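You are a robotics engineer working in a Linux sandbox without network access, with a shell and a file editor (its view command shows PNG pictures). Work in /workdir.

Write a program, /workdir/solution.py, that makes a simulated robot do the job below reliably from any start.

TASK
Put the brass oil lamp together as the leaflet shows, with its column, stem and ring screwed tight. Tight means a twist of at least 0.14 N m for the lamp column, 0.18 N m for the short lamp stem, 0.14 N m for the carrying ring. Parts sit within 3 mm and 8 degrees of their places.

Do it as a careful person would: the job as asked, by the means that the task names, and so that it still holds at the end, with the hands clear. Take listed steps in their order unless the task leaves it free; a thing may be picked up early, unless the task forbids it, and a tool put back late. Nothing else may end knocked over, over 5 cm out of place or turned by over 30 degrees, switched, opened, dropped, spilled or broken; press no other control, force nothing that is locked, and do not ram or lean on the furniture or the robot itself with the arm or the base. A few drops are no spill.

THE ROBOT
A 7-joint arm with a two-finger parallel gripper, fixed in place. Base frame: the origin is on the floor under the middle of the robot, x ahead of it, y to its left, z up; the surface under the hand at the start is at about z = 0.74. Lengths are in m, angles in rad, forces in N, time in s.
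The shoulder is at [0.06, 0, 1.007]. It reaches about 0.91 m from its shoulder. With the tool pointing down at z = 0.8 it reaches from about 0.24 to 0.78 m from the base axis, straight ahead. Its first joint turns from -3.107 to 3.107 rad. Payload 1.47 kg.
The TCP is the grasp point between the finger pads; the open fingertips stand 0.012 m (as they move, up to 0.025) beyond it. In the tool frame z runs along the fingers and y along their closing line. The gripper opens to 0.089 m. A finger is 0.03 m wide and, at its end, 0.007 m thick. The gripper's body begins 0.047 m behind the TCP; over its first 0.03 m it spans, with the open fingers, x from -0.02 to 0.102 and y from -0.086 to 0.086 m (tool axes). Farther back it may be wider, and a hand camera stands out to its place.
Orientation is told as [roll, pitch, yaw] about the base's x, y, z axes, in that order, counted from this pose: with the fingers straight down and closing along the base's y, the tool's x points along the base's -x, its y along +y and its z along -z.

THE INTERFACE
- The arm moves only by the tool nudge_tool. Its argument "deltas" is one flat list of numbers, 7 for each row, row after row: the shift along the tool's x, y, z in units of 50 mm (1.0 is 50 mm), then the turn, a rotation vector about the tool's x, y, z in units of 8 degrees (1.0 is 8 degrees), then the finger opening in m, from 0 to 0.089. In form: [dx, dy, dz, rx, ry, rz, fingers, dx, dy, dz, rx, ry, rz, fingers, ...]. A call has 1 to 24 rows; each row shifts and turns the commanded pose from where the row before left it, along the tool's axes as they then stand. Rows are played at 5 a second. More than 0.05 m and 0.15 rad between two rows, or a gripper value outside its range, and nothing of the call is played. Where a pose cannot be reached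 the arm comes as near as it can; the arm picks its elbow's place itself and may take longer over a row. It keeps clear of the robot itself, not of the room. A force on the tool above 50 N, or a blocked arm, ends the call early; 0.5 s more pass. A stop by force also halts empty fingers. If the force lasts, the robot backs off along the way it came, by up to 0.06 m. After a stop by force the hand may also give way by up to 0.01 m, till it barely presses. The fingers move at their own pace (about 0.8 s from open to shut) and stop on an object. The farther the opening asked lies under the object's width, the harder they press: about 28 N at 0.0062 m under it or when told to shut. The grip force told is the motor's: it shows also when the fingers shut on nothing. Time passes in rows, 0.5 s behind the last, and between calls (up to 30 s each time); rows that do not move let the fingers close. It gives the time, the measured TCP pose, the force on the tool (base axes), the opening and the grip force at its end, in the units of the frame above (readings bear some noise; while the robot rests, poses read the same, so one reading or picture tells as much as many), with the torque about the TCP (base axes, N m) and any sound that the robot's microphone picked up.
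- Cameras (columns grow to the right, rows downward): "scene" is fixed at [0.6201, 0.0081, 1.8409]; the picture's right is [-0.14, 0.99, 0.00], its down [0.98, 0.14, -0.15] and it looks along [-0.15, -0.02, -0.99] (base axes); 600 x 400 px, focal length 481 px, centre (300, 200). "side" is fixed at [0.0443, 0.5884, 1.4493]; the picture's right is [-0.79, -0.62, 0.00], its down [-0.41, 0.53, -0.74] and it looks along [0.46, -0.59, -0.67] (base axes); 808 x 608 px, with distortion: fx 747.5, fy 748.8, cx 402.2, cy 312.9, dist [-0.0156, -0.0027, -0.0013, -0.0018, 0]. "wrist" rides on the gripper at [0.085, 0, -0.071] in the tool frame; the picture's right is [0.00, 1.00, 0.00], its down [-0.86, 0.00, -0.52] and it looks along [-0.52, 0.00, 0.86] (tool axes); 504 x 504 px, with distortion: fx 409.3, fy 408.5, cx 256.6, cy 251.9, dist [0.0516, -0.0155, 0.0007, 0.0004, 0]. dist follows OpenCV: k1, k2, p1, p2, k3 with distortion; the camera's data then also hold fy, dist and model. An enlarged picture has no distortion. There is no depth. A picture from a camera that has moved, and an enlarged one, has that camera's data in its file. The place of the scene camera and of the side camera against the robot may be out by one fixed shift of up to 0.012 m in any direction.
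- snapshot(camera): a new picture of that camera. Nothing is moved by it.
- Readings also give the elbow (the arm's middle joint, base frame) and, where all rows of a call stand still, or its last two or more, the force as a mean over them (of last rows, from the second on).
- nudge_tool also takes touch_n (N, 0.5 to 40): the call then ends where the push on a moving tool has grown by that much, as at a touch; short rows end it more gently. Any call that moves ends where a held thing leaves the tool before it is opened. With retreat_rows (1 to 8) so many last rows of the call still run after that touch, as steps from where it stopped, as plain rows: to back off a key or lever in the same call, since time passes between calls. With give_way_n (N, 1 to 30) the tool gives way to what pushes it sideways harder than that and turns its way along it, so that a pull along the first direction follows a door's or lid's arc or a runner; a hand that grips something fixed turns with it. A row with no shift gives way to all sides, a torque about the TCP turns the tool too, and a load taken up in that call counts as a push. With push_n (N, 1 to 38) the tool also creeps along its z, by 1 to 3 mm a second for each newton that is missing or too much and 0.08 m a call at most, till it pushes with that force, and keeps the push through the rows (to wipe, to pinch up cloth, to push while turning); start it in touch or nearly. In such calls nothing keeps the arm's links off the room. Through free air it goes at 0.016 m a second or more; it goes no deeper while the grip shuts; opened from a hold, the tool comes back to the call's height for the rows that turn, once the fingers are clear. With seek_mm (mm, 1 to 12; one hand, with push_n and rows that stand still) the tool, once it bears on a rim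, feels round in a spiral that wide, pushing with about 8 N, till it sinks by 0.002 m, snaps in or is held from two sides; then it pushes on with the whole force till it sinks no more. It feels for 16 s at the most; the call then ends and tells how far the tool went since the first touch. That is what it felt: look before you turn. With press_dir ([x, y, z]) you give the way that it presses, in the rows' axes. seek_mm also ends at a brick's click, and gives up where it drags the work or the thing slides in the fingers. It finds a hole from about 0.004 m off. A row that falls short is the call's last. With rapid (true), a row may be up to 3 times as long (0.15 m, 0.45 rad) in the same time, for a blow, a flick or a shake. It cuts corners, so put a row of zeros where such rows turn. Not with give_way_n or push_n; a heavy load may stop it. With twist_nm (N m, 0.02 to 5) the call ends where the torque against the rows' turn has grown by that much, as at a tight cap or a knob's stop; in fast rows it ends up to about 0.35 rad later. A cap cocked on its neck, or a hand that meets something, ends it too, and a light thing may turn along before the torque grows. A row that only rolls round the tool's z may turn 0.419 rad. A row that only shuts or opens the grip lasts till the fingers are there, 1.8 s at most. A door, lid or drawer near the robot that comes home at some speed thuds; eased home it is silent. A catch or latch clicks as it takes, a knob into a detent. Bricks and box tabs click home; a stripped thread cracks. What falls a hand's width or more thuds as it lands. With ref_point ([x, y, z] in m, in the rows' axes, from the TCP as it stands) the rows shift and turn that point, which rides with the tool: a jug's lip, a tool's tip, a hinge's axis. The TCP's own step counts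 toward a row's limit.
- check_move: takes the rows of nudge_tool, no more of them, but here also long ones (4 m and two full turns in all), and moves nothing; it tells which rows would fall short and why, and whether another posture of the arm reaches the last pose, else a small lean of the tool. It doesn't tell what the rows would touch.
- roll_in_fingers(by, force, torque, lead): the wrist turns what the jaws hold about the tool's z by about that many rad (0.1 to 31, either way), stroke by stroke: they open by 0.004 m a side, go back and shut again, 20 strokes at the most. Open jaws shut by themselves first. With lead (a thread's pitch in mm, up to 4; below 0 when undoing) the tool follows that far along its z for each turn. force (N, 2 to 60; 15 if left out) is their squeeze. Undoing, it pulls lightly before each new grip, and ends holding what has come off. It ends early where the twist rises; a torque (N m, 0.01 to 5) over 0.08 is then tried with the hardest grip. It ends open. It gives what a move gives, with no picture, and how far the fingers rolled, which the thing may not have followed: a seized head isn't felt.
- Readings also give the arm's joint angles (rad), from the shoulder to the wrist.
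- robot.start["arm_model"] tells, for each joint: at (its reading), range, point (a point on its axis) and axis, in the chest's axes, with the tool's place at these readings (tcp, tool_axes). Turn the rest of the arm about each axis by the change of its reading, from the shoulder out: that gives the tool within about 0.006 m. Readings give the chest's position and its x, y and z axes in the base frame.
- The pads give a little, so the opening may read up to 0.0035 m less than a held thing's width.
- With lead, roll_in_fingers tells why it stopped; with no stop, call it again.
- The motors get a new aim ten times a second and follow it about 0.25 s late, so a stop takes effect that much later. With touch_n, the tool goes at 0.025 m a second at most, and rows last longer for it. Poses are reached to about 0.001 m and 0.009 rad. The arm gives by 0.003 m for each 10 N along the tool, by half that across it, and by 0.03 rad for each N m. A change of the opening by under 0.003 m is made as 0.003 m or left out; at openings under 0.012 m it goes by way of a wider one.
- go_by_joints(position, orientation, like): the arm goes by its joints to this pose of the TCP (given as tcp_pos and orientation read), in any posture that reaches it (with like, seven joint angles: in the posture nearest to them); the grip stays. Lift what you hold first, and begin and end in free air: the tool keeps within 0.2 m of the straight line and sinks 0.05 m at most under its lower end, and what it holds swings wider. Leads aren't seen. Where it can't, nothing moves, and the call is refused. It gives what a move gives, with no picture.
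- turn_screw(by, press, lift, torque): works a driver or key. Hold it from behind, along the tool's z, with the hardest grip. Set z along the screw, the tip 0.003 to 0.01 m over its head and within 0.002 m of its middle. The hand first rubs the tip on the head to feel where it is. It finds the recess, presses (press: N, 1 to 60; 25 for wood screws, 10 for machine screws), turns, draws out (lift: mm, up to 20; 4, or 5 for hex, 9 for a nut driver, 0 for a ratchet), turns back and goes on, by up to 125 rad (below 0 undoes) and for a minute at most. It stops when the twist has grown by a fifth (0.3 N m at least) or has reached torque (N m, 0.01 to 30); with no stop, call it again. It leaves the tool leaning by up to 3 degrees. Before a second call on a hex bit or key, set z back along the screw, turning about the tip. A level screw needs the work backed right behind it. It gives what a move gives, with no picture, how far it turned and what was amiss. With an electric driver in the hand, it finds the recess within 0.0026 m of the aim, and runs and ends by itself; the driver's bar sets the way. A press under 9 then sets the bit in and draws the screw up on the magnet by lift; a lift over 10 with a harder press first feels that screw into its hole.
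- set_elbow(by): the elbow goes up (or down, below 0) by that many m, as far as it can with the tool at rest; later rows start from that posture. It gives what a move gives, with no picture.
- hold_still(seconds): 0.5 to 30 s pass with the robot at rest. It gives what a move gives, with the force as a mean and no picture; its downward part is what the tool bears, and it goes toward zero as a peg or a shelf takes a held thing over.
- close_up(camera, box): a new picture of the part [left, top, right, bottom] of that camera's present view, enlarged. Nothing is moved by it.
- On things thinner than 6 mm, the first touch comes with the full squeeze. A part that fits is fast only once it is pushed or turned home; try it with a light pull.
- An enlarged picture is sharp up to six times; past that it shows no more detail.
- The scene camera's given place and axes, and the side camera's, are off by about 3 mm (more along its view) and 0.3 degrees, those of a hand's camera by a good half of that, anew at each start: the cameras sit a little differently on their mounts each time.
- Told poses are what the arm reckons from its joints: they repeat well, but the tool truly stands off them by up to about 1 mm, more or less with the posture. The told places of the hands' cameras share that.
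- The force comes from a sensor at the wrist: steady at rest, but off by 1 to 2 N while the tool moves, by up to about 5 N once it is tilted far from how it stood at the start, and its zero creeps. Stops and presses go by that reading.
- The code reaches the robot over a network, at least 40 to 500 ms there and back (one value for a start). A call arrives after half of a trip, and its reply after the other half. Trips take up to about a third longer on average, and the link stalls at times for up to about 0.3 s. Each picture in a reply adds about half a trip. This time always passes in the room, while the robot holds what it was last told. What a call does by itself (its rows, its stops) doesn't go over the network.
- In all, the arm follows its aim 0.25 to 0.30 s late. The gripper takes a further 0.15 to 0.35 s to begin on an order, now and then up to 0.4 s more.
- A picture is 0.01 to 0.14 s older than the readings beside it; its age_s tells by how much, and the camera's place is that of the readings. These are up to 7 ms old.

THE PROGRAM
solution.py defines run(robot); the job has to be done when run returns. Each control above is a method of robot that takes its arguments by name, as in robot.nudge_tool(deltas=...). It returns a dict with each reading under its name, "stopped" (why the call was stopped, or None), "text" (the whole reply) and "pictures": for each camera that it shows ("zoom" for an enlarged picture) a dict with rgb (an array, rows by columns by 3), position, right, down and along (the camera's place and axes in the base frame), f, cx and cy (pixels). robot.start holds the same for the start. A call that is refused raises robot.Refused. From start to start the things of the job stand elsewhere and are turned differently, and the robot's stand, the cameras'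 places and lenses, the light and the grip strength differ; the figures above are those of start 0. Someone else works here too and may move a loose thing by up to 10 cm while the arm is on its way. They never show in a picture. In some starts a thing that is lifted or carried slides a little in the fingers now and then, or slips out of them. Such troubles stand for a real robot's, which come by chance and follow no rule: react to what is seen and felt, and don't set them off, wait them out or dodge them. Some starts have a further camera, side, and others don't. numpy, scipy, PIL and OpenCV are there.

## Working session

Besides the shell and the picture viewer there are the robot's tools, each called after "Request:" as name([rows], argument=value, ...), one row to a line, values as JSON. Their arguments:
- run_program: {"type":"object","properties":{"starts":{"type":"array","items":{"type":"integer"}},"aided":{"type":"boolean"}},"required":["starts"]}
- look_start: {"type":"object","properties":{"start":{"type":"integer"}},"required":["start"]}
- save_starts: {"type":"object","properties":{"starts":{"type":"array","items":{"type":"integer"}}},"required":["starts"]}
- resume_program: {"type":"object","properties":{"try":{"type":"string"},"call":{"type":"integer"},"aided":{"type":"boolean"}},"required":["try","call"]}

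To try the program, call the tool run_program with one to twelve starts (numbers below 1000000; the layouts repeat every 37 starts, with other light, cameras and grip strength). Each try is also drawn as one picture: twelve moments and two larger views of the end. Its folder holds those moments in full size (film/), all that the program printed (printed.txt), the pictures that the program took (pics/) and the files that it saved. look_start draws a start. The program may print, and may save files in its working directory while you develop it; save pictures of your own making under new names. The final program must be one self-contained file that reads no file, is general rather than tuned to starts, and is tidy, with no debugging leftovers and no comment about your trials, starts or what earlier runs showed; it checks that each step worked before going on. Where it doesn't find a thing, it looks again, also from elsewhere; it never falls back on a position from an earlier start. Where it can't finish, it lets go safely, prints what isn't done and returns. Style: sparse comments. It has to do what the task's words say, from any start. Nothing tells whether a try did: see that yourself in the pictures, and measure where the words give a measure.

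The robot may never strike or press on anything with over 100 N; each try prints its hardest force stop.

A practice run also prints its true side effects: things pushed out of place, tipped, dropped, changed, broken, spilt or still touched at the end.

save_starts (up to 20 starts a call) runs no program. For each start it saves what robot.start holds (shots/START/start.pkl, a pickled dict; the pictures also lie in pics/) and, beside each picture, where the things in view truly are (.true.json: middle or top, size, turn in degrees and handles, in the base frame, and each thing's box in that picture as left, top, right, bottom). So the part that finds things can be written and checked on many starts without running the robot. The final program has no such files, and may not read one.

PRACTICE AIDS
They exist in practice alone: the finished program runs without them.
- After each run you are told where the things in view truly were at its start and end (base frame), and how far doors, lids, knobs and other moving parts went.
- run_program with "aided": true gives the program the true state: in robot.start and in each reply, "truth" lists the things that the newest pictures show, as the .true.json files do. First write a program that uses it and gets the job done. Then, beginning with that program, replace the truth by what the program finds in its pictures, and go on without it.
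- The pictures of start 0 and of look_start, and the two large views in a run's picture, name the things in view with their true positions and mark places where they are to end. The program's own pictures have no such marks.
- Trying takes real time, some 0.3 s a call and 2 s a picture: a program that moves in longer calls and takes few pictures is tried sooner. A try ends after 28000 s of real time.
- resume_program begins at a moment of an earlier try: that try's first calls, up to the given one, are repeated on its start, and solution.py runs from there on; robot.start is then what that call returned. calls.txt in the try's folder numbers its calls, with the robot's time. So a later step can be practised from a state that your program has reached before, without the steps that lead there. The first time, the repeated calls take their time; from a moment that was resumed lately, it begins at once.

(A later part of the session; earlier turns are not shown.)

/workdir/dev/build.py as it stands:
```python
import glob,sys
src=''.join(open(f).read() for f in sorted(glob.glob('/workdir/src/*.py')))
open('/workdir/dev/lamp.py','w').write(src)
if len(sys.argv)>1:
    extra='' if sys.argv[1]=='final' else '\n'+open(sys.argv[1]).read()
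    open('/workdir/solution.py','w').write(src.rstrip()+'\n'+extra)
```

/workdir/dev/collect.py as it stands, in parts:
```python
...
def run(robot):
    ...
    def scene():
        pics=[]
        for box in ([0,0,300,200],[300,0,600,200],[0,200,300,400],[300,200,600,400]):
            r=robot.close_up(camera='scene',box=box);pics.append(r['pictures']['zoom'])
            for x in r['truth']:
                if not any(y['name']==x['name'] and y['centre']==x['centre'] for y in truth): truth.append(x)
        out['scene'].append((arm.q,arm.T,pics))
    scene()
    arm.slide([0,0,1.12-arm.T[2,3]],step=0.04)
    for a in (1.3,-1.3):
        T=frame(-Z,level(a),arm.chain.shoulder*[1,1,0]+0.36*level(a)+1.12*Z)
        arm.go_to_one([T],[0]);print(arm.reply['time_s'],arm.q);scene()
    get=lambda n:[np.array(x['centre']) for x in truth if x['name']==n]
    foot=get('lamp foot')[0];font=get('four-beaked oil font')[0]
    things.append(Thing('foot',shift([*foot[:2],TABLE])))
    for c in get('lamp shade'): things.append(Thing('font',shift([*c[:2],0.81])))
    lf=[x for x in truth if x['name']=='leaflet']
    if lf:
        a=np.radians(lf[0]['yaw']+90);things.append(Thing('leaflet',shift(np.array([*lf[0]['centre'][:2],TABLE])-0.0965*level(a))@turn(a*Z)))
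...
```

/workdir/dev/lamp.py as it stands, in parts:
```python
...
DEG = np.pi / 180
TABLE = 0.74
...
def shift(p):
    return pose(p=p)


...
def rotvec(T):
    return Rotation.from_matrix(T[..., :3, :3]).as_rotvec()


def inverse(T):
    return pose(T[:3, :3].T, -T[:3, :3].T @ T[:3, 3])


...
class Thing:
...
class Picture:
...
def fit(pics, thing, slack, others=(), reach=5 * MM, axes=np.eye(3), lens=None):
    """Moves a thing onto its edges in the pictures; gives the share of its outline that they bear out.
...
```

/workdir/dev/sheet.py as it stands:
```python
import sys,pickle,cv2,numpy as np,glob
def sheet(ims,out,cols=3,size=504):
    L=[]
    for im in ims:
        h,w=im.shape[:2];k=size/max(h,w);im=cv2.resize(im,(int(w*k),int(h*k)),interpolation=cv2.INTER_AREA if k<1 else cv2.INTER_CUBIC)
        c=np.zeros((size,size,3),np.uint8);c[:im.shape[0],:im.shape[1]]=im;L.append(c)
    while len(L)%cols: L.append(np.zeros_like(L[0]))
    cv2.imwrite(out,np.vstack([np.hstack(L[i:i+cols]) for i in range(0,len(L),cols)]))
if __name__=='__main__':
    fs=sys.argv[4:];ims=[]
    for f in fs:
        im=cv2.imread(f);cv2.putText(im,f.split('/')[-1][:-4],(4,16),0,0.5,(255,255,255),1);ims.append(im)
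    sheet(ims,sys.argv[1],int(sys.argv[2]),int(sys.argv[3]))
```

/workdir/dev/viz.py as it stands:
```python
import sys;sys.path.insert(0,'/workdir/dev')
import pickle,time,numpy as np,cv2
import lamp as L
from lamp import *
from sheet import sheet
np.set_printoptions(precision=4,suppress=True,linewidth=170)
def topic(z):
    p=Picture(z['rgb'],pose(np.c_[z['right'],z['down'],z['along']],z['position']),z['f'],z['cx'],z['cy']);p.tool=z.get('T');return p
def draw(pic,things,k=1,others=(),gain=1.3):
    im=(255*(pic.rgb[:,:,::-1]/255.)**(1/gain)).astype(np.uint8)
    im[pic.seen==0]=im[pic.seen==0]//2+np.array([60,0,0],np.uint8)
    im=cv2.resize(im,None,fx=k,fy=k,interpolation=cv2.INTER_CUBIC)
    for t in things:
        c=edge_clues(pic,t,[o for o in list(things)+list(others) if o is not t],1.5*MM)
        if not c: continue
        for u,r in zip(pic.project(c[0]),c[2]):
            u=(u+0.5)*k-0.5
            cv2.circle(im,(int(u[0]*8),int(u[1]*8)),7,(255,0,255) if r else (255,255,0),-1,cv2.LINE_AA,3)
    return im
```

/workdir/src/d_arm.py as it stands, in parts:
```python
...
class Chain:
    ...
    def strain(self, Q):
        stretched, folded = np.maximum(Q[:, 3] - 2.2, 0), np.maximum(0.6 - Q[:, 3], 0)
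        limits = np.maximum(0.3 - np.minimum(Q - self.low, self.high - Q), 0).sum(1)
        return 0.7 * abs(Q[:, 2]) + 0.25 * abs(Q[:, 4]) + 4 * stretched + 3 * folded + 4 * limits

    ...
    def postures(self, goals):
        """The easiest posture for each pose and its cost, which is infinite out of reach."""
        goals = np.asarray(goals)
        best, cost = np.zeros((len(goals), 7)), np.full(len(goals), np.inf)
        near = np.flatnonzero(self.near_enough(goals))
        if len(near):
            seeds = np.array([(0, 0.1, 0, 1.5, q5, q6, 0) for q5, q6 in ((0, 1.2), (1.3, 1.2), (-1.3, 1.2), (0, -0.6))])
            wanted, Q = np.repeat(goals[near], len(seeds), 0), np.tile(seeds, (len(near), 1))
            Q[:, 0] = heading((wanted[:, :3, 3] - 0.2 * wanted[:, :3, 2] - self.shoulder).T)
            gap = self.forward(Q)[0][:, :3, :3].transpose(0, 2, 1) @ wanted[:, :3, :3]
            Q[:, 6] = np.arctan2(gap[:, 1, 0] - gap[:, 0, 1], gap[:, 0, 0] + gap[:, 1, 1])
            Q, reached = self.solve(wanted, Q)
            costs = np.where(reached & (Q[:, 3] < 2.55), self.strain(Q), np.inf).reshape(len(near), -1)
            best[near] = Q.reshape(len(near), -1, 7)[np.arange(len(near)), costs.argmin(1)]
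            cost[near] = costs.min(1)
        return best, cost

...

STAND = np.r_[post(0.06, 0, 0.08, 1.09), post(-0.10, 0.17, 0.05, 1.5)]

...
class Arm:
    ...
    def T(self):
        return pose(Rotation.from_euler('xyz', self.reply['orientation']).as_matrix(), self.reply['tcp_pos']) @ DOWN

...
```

View /workdir/view/a.png

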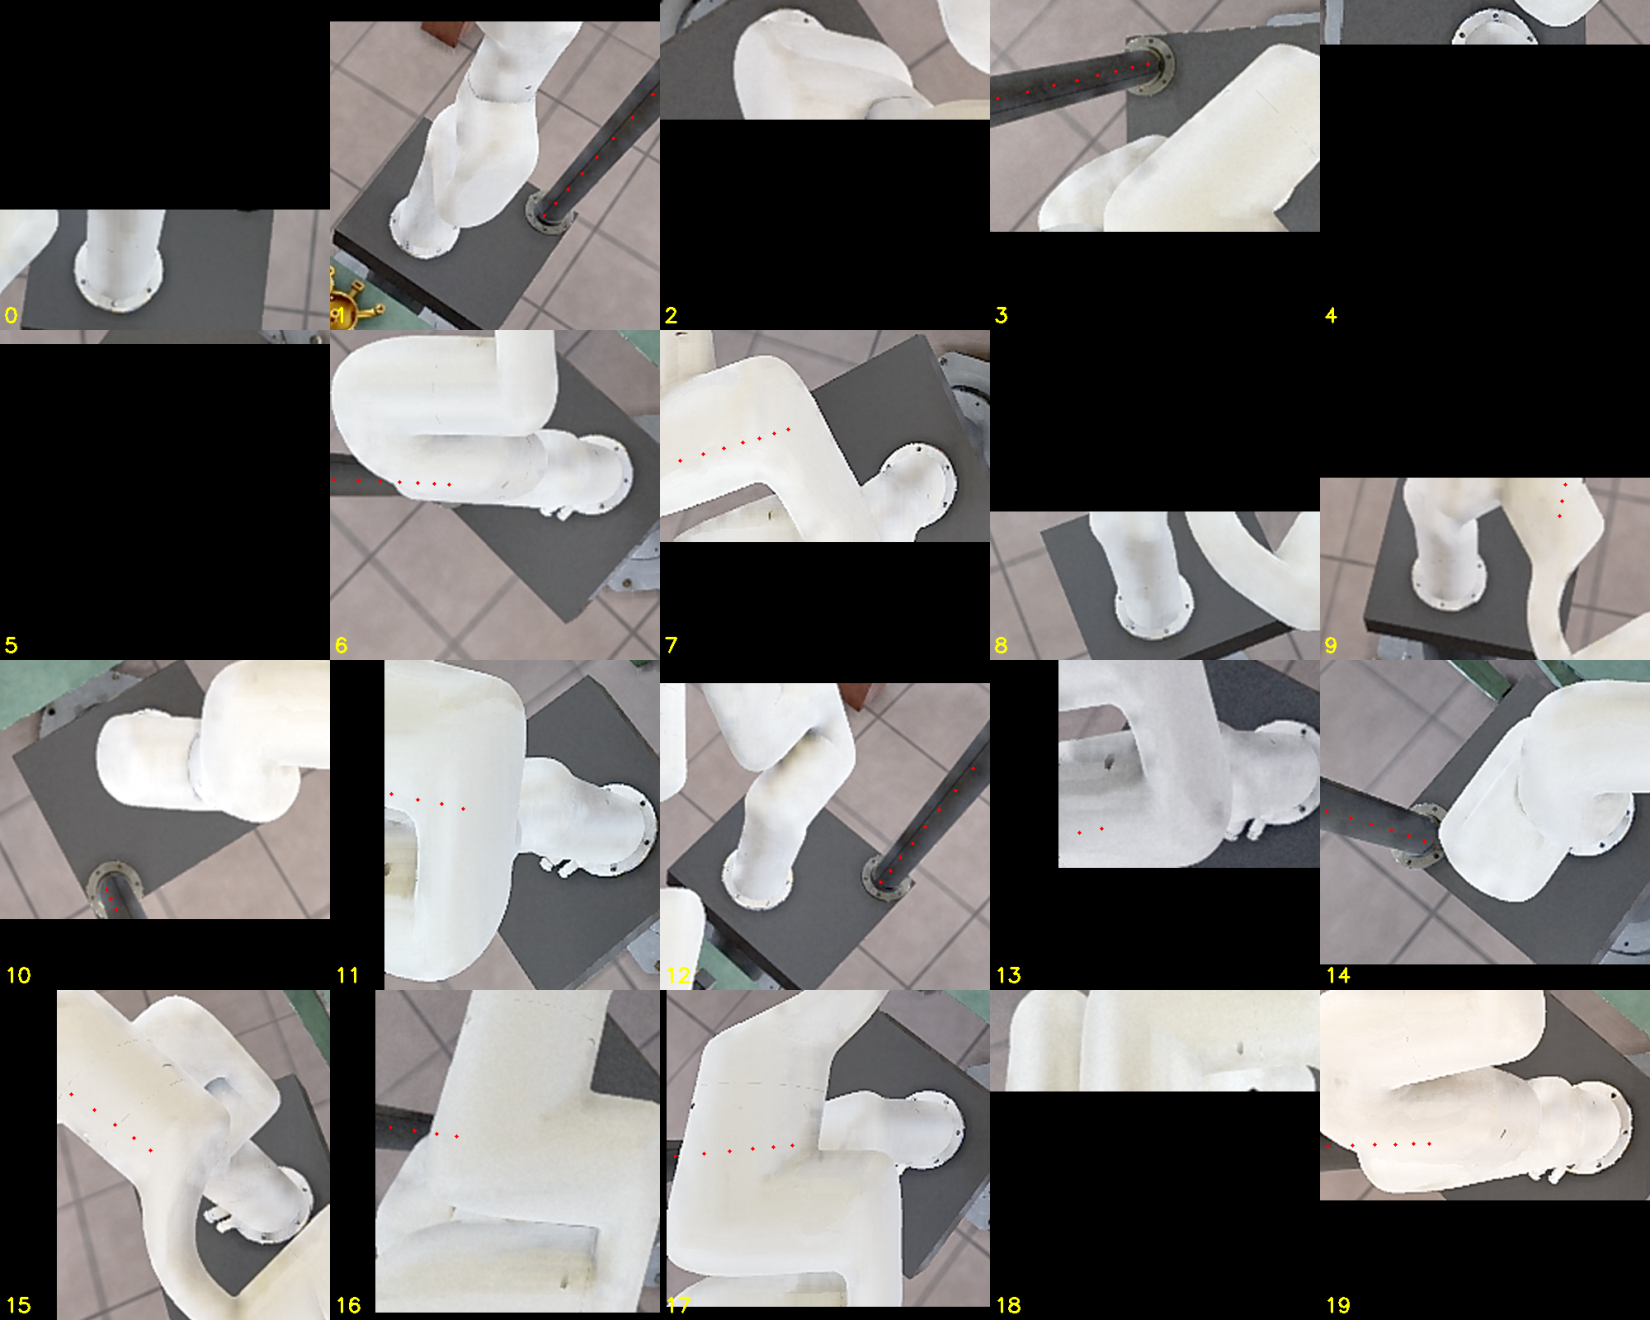

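```bash
cd /workdir; sed -i 's/post(-0.10, 0.17, 0.05, 1.5)/post(-0.10, 0.17, 0.028, 1.5)/' src/d_arm.py; sed -i 's/0.36\*level(a)+1.12\*Z/0.46*level(a)+1.06*Z/; s/for a in (1.3,-1.3)/for a in (1.45,-1.45)/; s/1.12-arm.T/1.1-arm.T/' dev/collect.py; python3 dev/build.py dev/collect.py
```

```text
(no output)
```

Request:
run_program(starts=[0,4], aided=true)

```text
start 0: the program ran to its end; ended at 102 s after 94 calls; force stops 0; side effects: none; picture: runs/017_start0/film.png
truly, at the start (base frame, m): lamp foot middle [0.471, -0.073, 0.762], turned -82.0 degrees; four-beaked oil font middle [0.404, 0.13, 0.758], turned 153.0 degrees; wick holder middle [0.425, 0.27, 0.758], turned -57.0 degrees; wick holder middle [0.636, -0.009, 0.758], turned 161.0 degrees; wick holder middle [0.62, 0.044, 0.758], turned 42.0 degrees; wick holder middle [0.595, -0.015, 0.758], turned -99.0 degrees; font lid middle [0.452, 0.348, 0.75], turned -162.0 degrees; lamp shade middle [0.455, -0.234, 0.793], turned -62.0 degrees; lamp shade middle [0.497, -0.313, 0.793], turned -62.0 degrees; lamp column middle [0.629, -0.176, 0.755], turned 49.0 degrees; short lamp stem middle [0.588, -0.454, 0.754], turned -133.0 degrees; carrying ring middle [0.342, -0.364, 0.748], turned 68.0 degrees; wick block middle [0.59, 0.23, 0.749], turned -90.0 degrees; leaflet middle [0.849, 0.042, 0.873], turned -91.0 degrees; shade block middle [0.476, -0.273, 0.751], turned -62.0 degrees; peg board middle [0.621, -0.302, 0.751], turned -82.0 degrees
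truly, at the end (base frame, m): lamp foot middle [0.471, -0.073, 0.762], turned -82.0 degrees; four-beaked oil font middle [0.404, 0.13, 0.758], turned 153.0 degrees; wick holder middle [0.425, 0.27, 0.758], turned -57.0 degrees; wick holder middle [0.636, -0.009, 0.758], turned 161.0 degrees; wick holder middle [0.62, 0.044, 0.758], turned 42.0 degrees; wick holder middle [0.595, -0.015, 0.758], turned -99.0 degrees; font lid middle [0.452, 0.348, 0.75], turned -162.0 degrees; lamp shade middle [0.455, -0.234, 0.793], turned -62.0 degrees; lamp shade middle [0.497, -0.313, 0.793], turned -62.0 degrees; lamp column middle [0.629, -0.176, 0.755], turned 49.0 degrees; short lamp stem middle [0.588, -0.454, 0.754], turned -133.0 degrees; carrying ring middle [0.342, -0.364, 0.748], turned 68.0 degrees; wick block middle [0.59, 0.23, 0.749], turned -90.0 degrees
5.5 [ 1.497 -0.07  -0.045  1.854 -0.005  1.354  0.005]
12.4 [-1.41  -0.061 -0.04   1.843  0.002  1.365  0.002]
21.7 [-0.25   0.049  0.075  2.423 -0.005  0.665 -2.101] [ 0.471  -0.0727  0.8305]
25.0 [-1.780e-01  4.700e-02  2.000e-03  2.426e+00  2.000e-03  6.610e-01
 -2.000e-03] [ 0.4706 -0.0728  0.8305]
28.2 [-0.11   0.045 -0.066  2.426  0.005  0.665  2.101] [ 0.4707 -0.0729  0.8307]
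34.8 [-0.082 -0.133 -0.091  2.297 -0.016  0.972  2.1  ] [ 0.4712 -0.0731  0.9305]
38.1 [-0.058 -0.133 -0.115  2.297 -0.017  0.972  0.003] [ 0.4712 -0.0732  0.9304]
41.3 [-0.024 -0.134 -0.148  2.297 -0.019  0.972 -2.098] [ 0.4714 -0.073   0.9307]
ring 49.7 [-1.187  0.377 -0.065  2.016  0.588  1.131  2.251]
stem 57.9 [-0.792  0.695  0.007  1.48   0.234  0.805  2.208]
shade 63.7 [-0.642  0.295  0.016  1.909 -0.019  0.956  2.527]
shade 67.2 [-4.030e-01  5.600e-02 -1.410e-01  2.225e+00  2.000e-03  8.800e-01
  2.599e+00]
column 71.9 [-0.377  0.309  0.042  2.169  0.195  0.34   1.798]
foot 76.1 [-0.166  0.108 -0.147  2.25   0.243  0.956  2.555]
wick holder 80.4 [-0.164  0.274 -0.028  2.114  0.517  0.742  2.36 ]
wick holder 85.0 [-0.049  0.302 -0.03   2.1    0.274  0.555  2.327]
wick holder 89.3 [ 0.066  0.255 -0.038  2.173  0.255  0.518  2.438]
font 93.3 [ 0.079  0.234 -0.07   2.178  0.435  1.213  2.042]
wick holder 97.8 [0.3   0.349 0.    2.023 0.548 1.148 2.269]
lid 102.1 [ 0.552  0.34  -0.012  2.021  0.457  0.862  2.107]

start 4: the program ran to its end; ended at 141 s after 98 calls; force stops 0; side effects: none; picture: runs/017_start4/film.png
truly, at the start (base frame, m): lamp foot middle [0.614, 0.256, 0.762], turned -32.0 degrees; four-beaked oil font middle [0.246, 0.464, 0.758], turned -112.0 degrees; wick holder middle [0.433, 0.346, 0.758], turned -28.0 degrees; wick holder middle [0.531, 0.339, 0.758], turned -17.0 degrees; wick holder middle [0.574, 0.493, 0.758], turned -119.0 degrees; wick holder middle [0.494, 0.406, 0.758], turned 36.0 degrees; font lid middle [0.37, 0.256, 0.75], turned 68.0 degrees; lamp shade middle [0.604, 0.059, 0.793], turned -40.0 degrees; lamp shade middle [0.673, 0.002, 0.793], turned -40.0 degrees; lamp column middle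 [0.787, 0.135, 0.767], turned 29.0 degrees; short lamp stem middle [0.769, 0.052, 0.754], turned 12.0 degrees; carrying ring middle [0.857, 0.235, 0.748], turned -177.0 degrees
truly, at the end (base frame, m): lamp foot middle [0.614, 0.256, 0.762], turned -32.0 degrees; four-beaked oil font middle [0.246, 0.464, 0.758], turned -112.0 degrees; wick holder middle [0.433, 0.346, 0.758], turned -28.0 degrees; wick holder middle [0.531, 0.339, 0.758], turned -17.0 degrees; wick holder middle [0.574, 0.493, 0.758], turned -119.0 degrees; wick holder middle [0.494, 0.406, 0.758], turned 36.0 degrees; font lid middle [0.37, 0.256, 0.75], turned 68.0 degrees; lamp shade middle [0.604, 0.059, 0.793], turned -40.0 degrees; lamp shade middle [0.673, 0.002, 0.793], turned -40.0 degrees; lamp column middle [0.787, 0.135, 0.767], turned 29.0 degrees; short lamp stem middle [0.769, 0.052, 0.754], turned 12.0 degrees; carrying ring middle [0.857, 0.235, 0.748], turned -177.0 degrees; wick block middle [0.431, 0.545, 0.749], turned -45.0 degrees
6.5 [ 1.356 -0.065  0.093  1.845  0.003  1.365 -0.009]
15.0 [-1.382 -0.065 -0.065  1.847 -0.003  1.361  0.003]
29.7 [ 0.396  0.616  0.047  1.583 -0.04   0.944 -2.084] [0.6143 0.2558 0.8305]
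33.5 [ 0.394  0.618  0.047  1.581 -0.037  0.944 -0.007] [0.6144 0.256  0.8306]
37.2 [4.290e-01 6.160e-01 2.000e-03 1.581e+00 0.000e+00 9.480e-01 2.073e+00] [0.6139 0.2558 0.8311]
44.4 [ 0.428  0.506  0.005  1.461 -0.003  1.175  2.091] [0.6143 0.2553 0.9304]
48.2 [ 0.396  0.508  0.049  1.459 -0.028  1.175  0.014] [0.6142 0.2553 0.9302]
52.0 [ 0.356  0.506  0.099  1.463 -0.054  1.171 -2.087] [0.6141 0.2552 0.9302]
shade 61.1 [-0.049  0.339 -0.012  1.934  0.227  0.675  2.393]
stem 76.9 [ 0.187  0.808 -0.065  1.258 -0.19   0.969  2.457]
shade 84.5 [ 0.087  0.136 -0.031  2.22   0.202  0.576  2.517]
column 93.1 [ 0.237  0.696 -0.042  1.503 -0.127  0.625  2.609]
ring 100.5 [ 0.3    0.923 -0.033  1.323 -0.017  0.321  1.679]
foot 106.1 [ 0.436  0.319 -0.019  2.133  0.012  0.356  2.194]
wick holder 111.5 [0.565 0.298 0.01  2.11  0.206 0.525 2.505]
lid 116.8 [ 4.220e-01  2.500e-01 -2.000e-03  2.136e+00  3.870e-01  1.131e+00
  2.620e+00]
wick holder 122.2 [ 0.572  0.278 -0.016  2.091  0.457  0.853  2.119]
wick holder 128.3 [0.672 0.297 0.044 2.178 0.183 0.344 1.812]
wick holder 134.5 [0.744 0.55  0.005 1.963 0.049 0.051 1.555]
font 140.8 [0.845 0.454 0.033 1.871 0.548 1.162 2.328]
```

```bash
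cd /workdir; python3 - <<'E'
s=open('src/d_arm.py').read()
s=s.replace("np.maximum(Q[:, 3] - 2.2, 0), np.maximum(0.6 - Q[:, 3], 0)","np.maximum(1.0 - Q[:, 3], 0), np.maximum(Q[:, 3] - 2.55, 0)").replace("(Q[:, 3] < 2.55)","(Q[:, 3] > 0.55)").replace("(0, 0.1, 0, 1.5, q5, q6, 0)","(0, 0.3, 0, 1.8, q5, q6, 0)")
open('src/d_arm.py','w').write(s)
E
cat >> dev/viz.py <<'E'
def raw2(d):
    p=Picture(d['rgb'],d['C'].copy(),d['f'],*(d['middle']+0.5),d['seen'].copy());p.tool=d['tool'];return p
import glob
def data(s): return pickle.load(open(sorted(glob.glob(f'/workdir/runs/*_start{s}/data.pkl'))[-1],'rb'))
def calib(D,verbose=False):
    pics=[raw2(d) for d in D['cal']]
    c=[x for x in D['truth'] if x['name']=='lamp foot'][0]['centre']
    t=Thing('foot',shift([c[0],c[1],TABLE]));C0=pics[0].C.copy()
    s=fit(pics,t,[0.005,0.005,0.0005,1e-3,1e-3,1e-4],lens=[0.002]*3+[0.005]*3)
    d=inverse(C0)@pics[0].C
    if verbose: print('cal',s,t.T[:3,3],c,d[:3,3]*1000,rotvec(d)/DEG)
    return d,t,pics
E
python3 dev/build.py; python3 - <<'E'
import sys;sys.path.insert(0,'dev')
from viz import *
ims=[]
for s in (0,4):
    D=data(s);t0=time.time();d,t,pics=calib(D,True);print(time.time()-t0)
    ims+=[draw(p,[t]) for p in pics[::2]]
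sheet(ims,'view/a.png',3,504)
E
```

```text
Traceback (most recent call last):
  File "<stdin>", line 5, in <module>
  File "/workdir/dev/viz.py", line 28, in calib
    s=fit(pics,t,[0.005,0.005,0.0005,1e-3,1e-3,1e-4],lens=[0.002]*3+[0.005]*3)
  File "/workdir/dev/lamp.py", line 461, in fit
    thing.T = moved(thing.T, change, centre, axes)
              ~~~~~^^^^^^^^^^^^^^^^^^^^^^^^^^^^^^^
  File "/workdir/dev/lamp.py", line 426, in moved
    return shift(axes @ twist[:3]) @ about(centre, turn(axes @ twist[3:])) @ T
                                                        ~~~~~^~~~~~~~~~~
ValueError: matmul: Input operand 1 has a mismatch in its core dimension 0, with gufunc signature (n?,k),(k,m?)->(n?,m?) (size 9 is different from 3)
```

View /workdir/view/a.png

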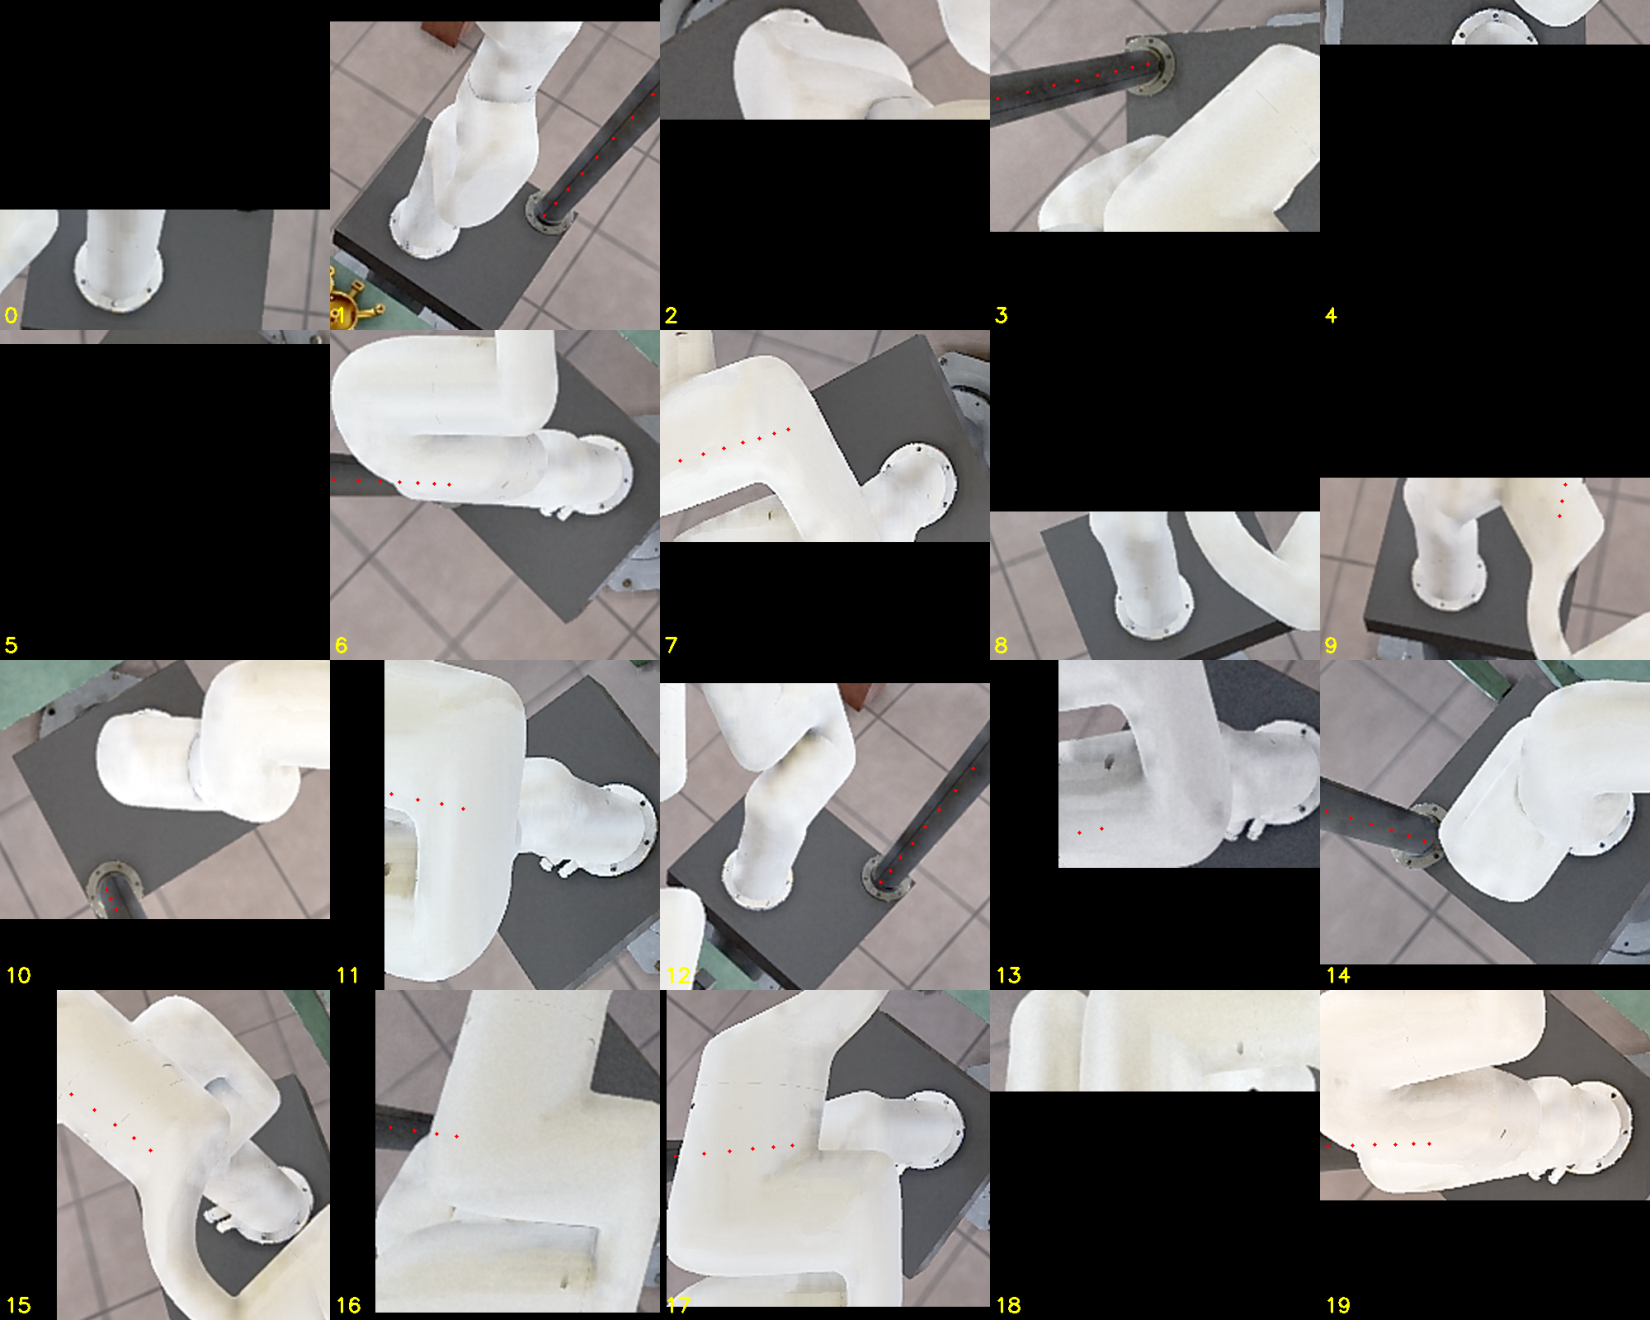

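```bash
cd /workdir; sed -i 's/turn(axes @ twist\[3:\]))/turn(axes @ twist[3:6]))/' src/b_vision.py; python3 dev/build.py dev/collect.py; python3 - <<'E'
import sys;sys.path.insert(0,'dev')
from viz import *
ims=[]
for s in (0,4):
    D=data(s);t0=time.time();d,t,pics=calib(D,True);print(time.time()-t0)
    ims+=[draw(p,[t]) for p in pics[::2]]
sheet(ims,'view/a.png',3,504)
E
```

```text
cal 0.9373701214790344 [ 0.4703 -0.0737  0.7403] [0.471, -0.073, 0.762] [ 0.2763 -0.8013  3.9286] [0.1583 0.0102 0.0064]
0.1412034034729004
cal 0.9401824474334717 [0.6153 0.2553 0.7403] [0.614, 0.256, 0.762] [-1.0152 -1.9405  4.4694] [ 0.1017 -0.042  -0.0607]
0.13511419296264648
```

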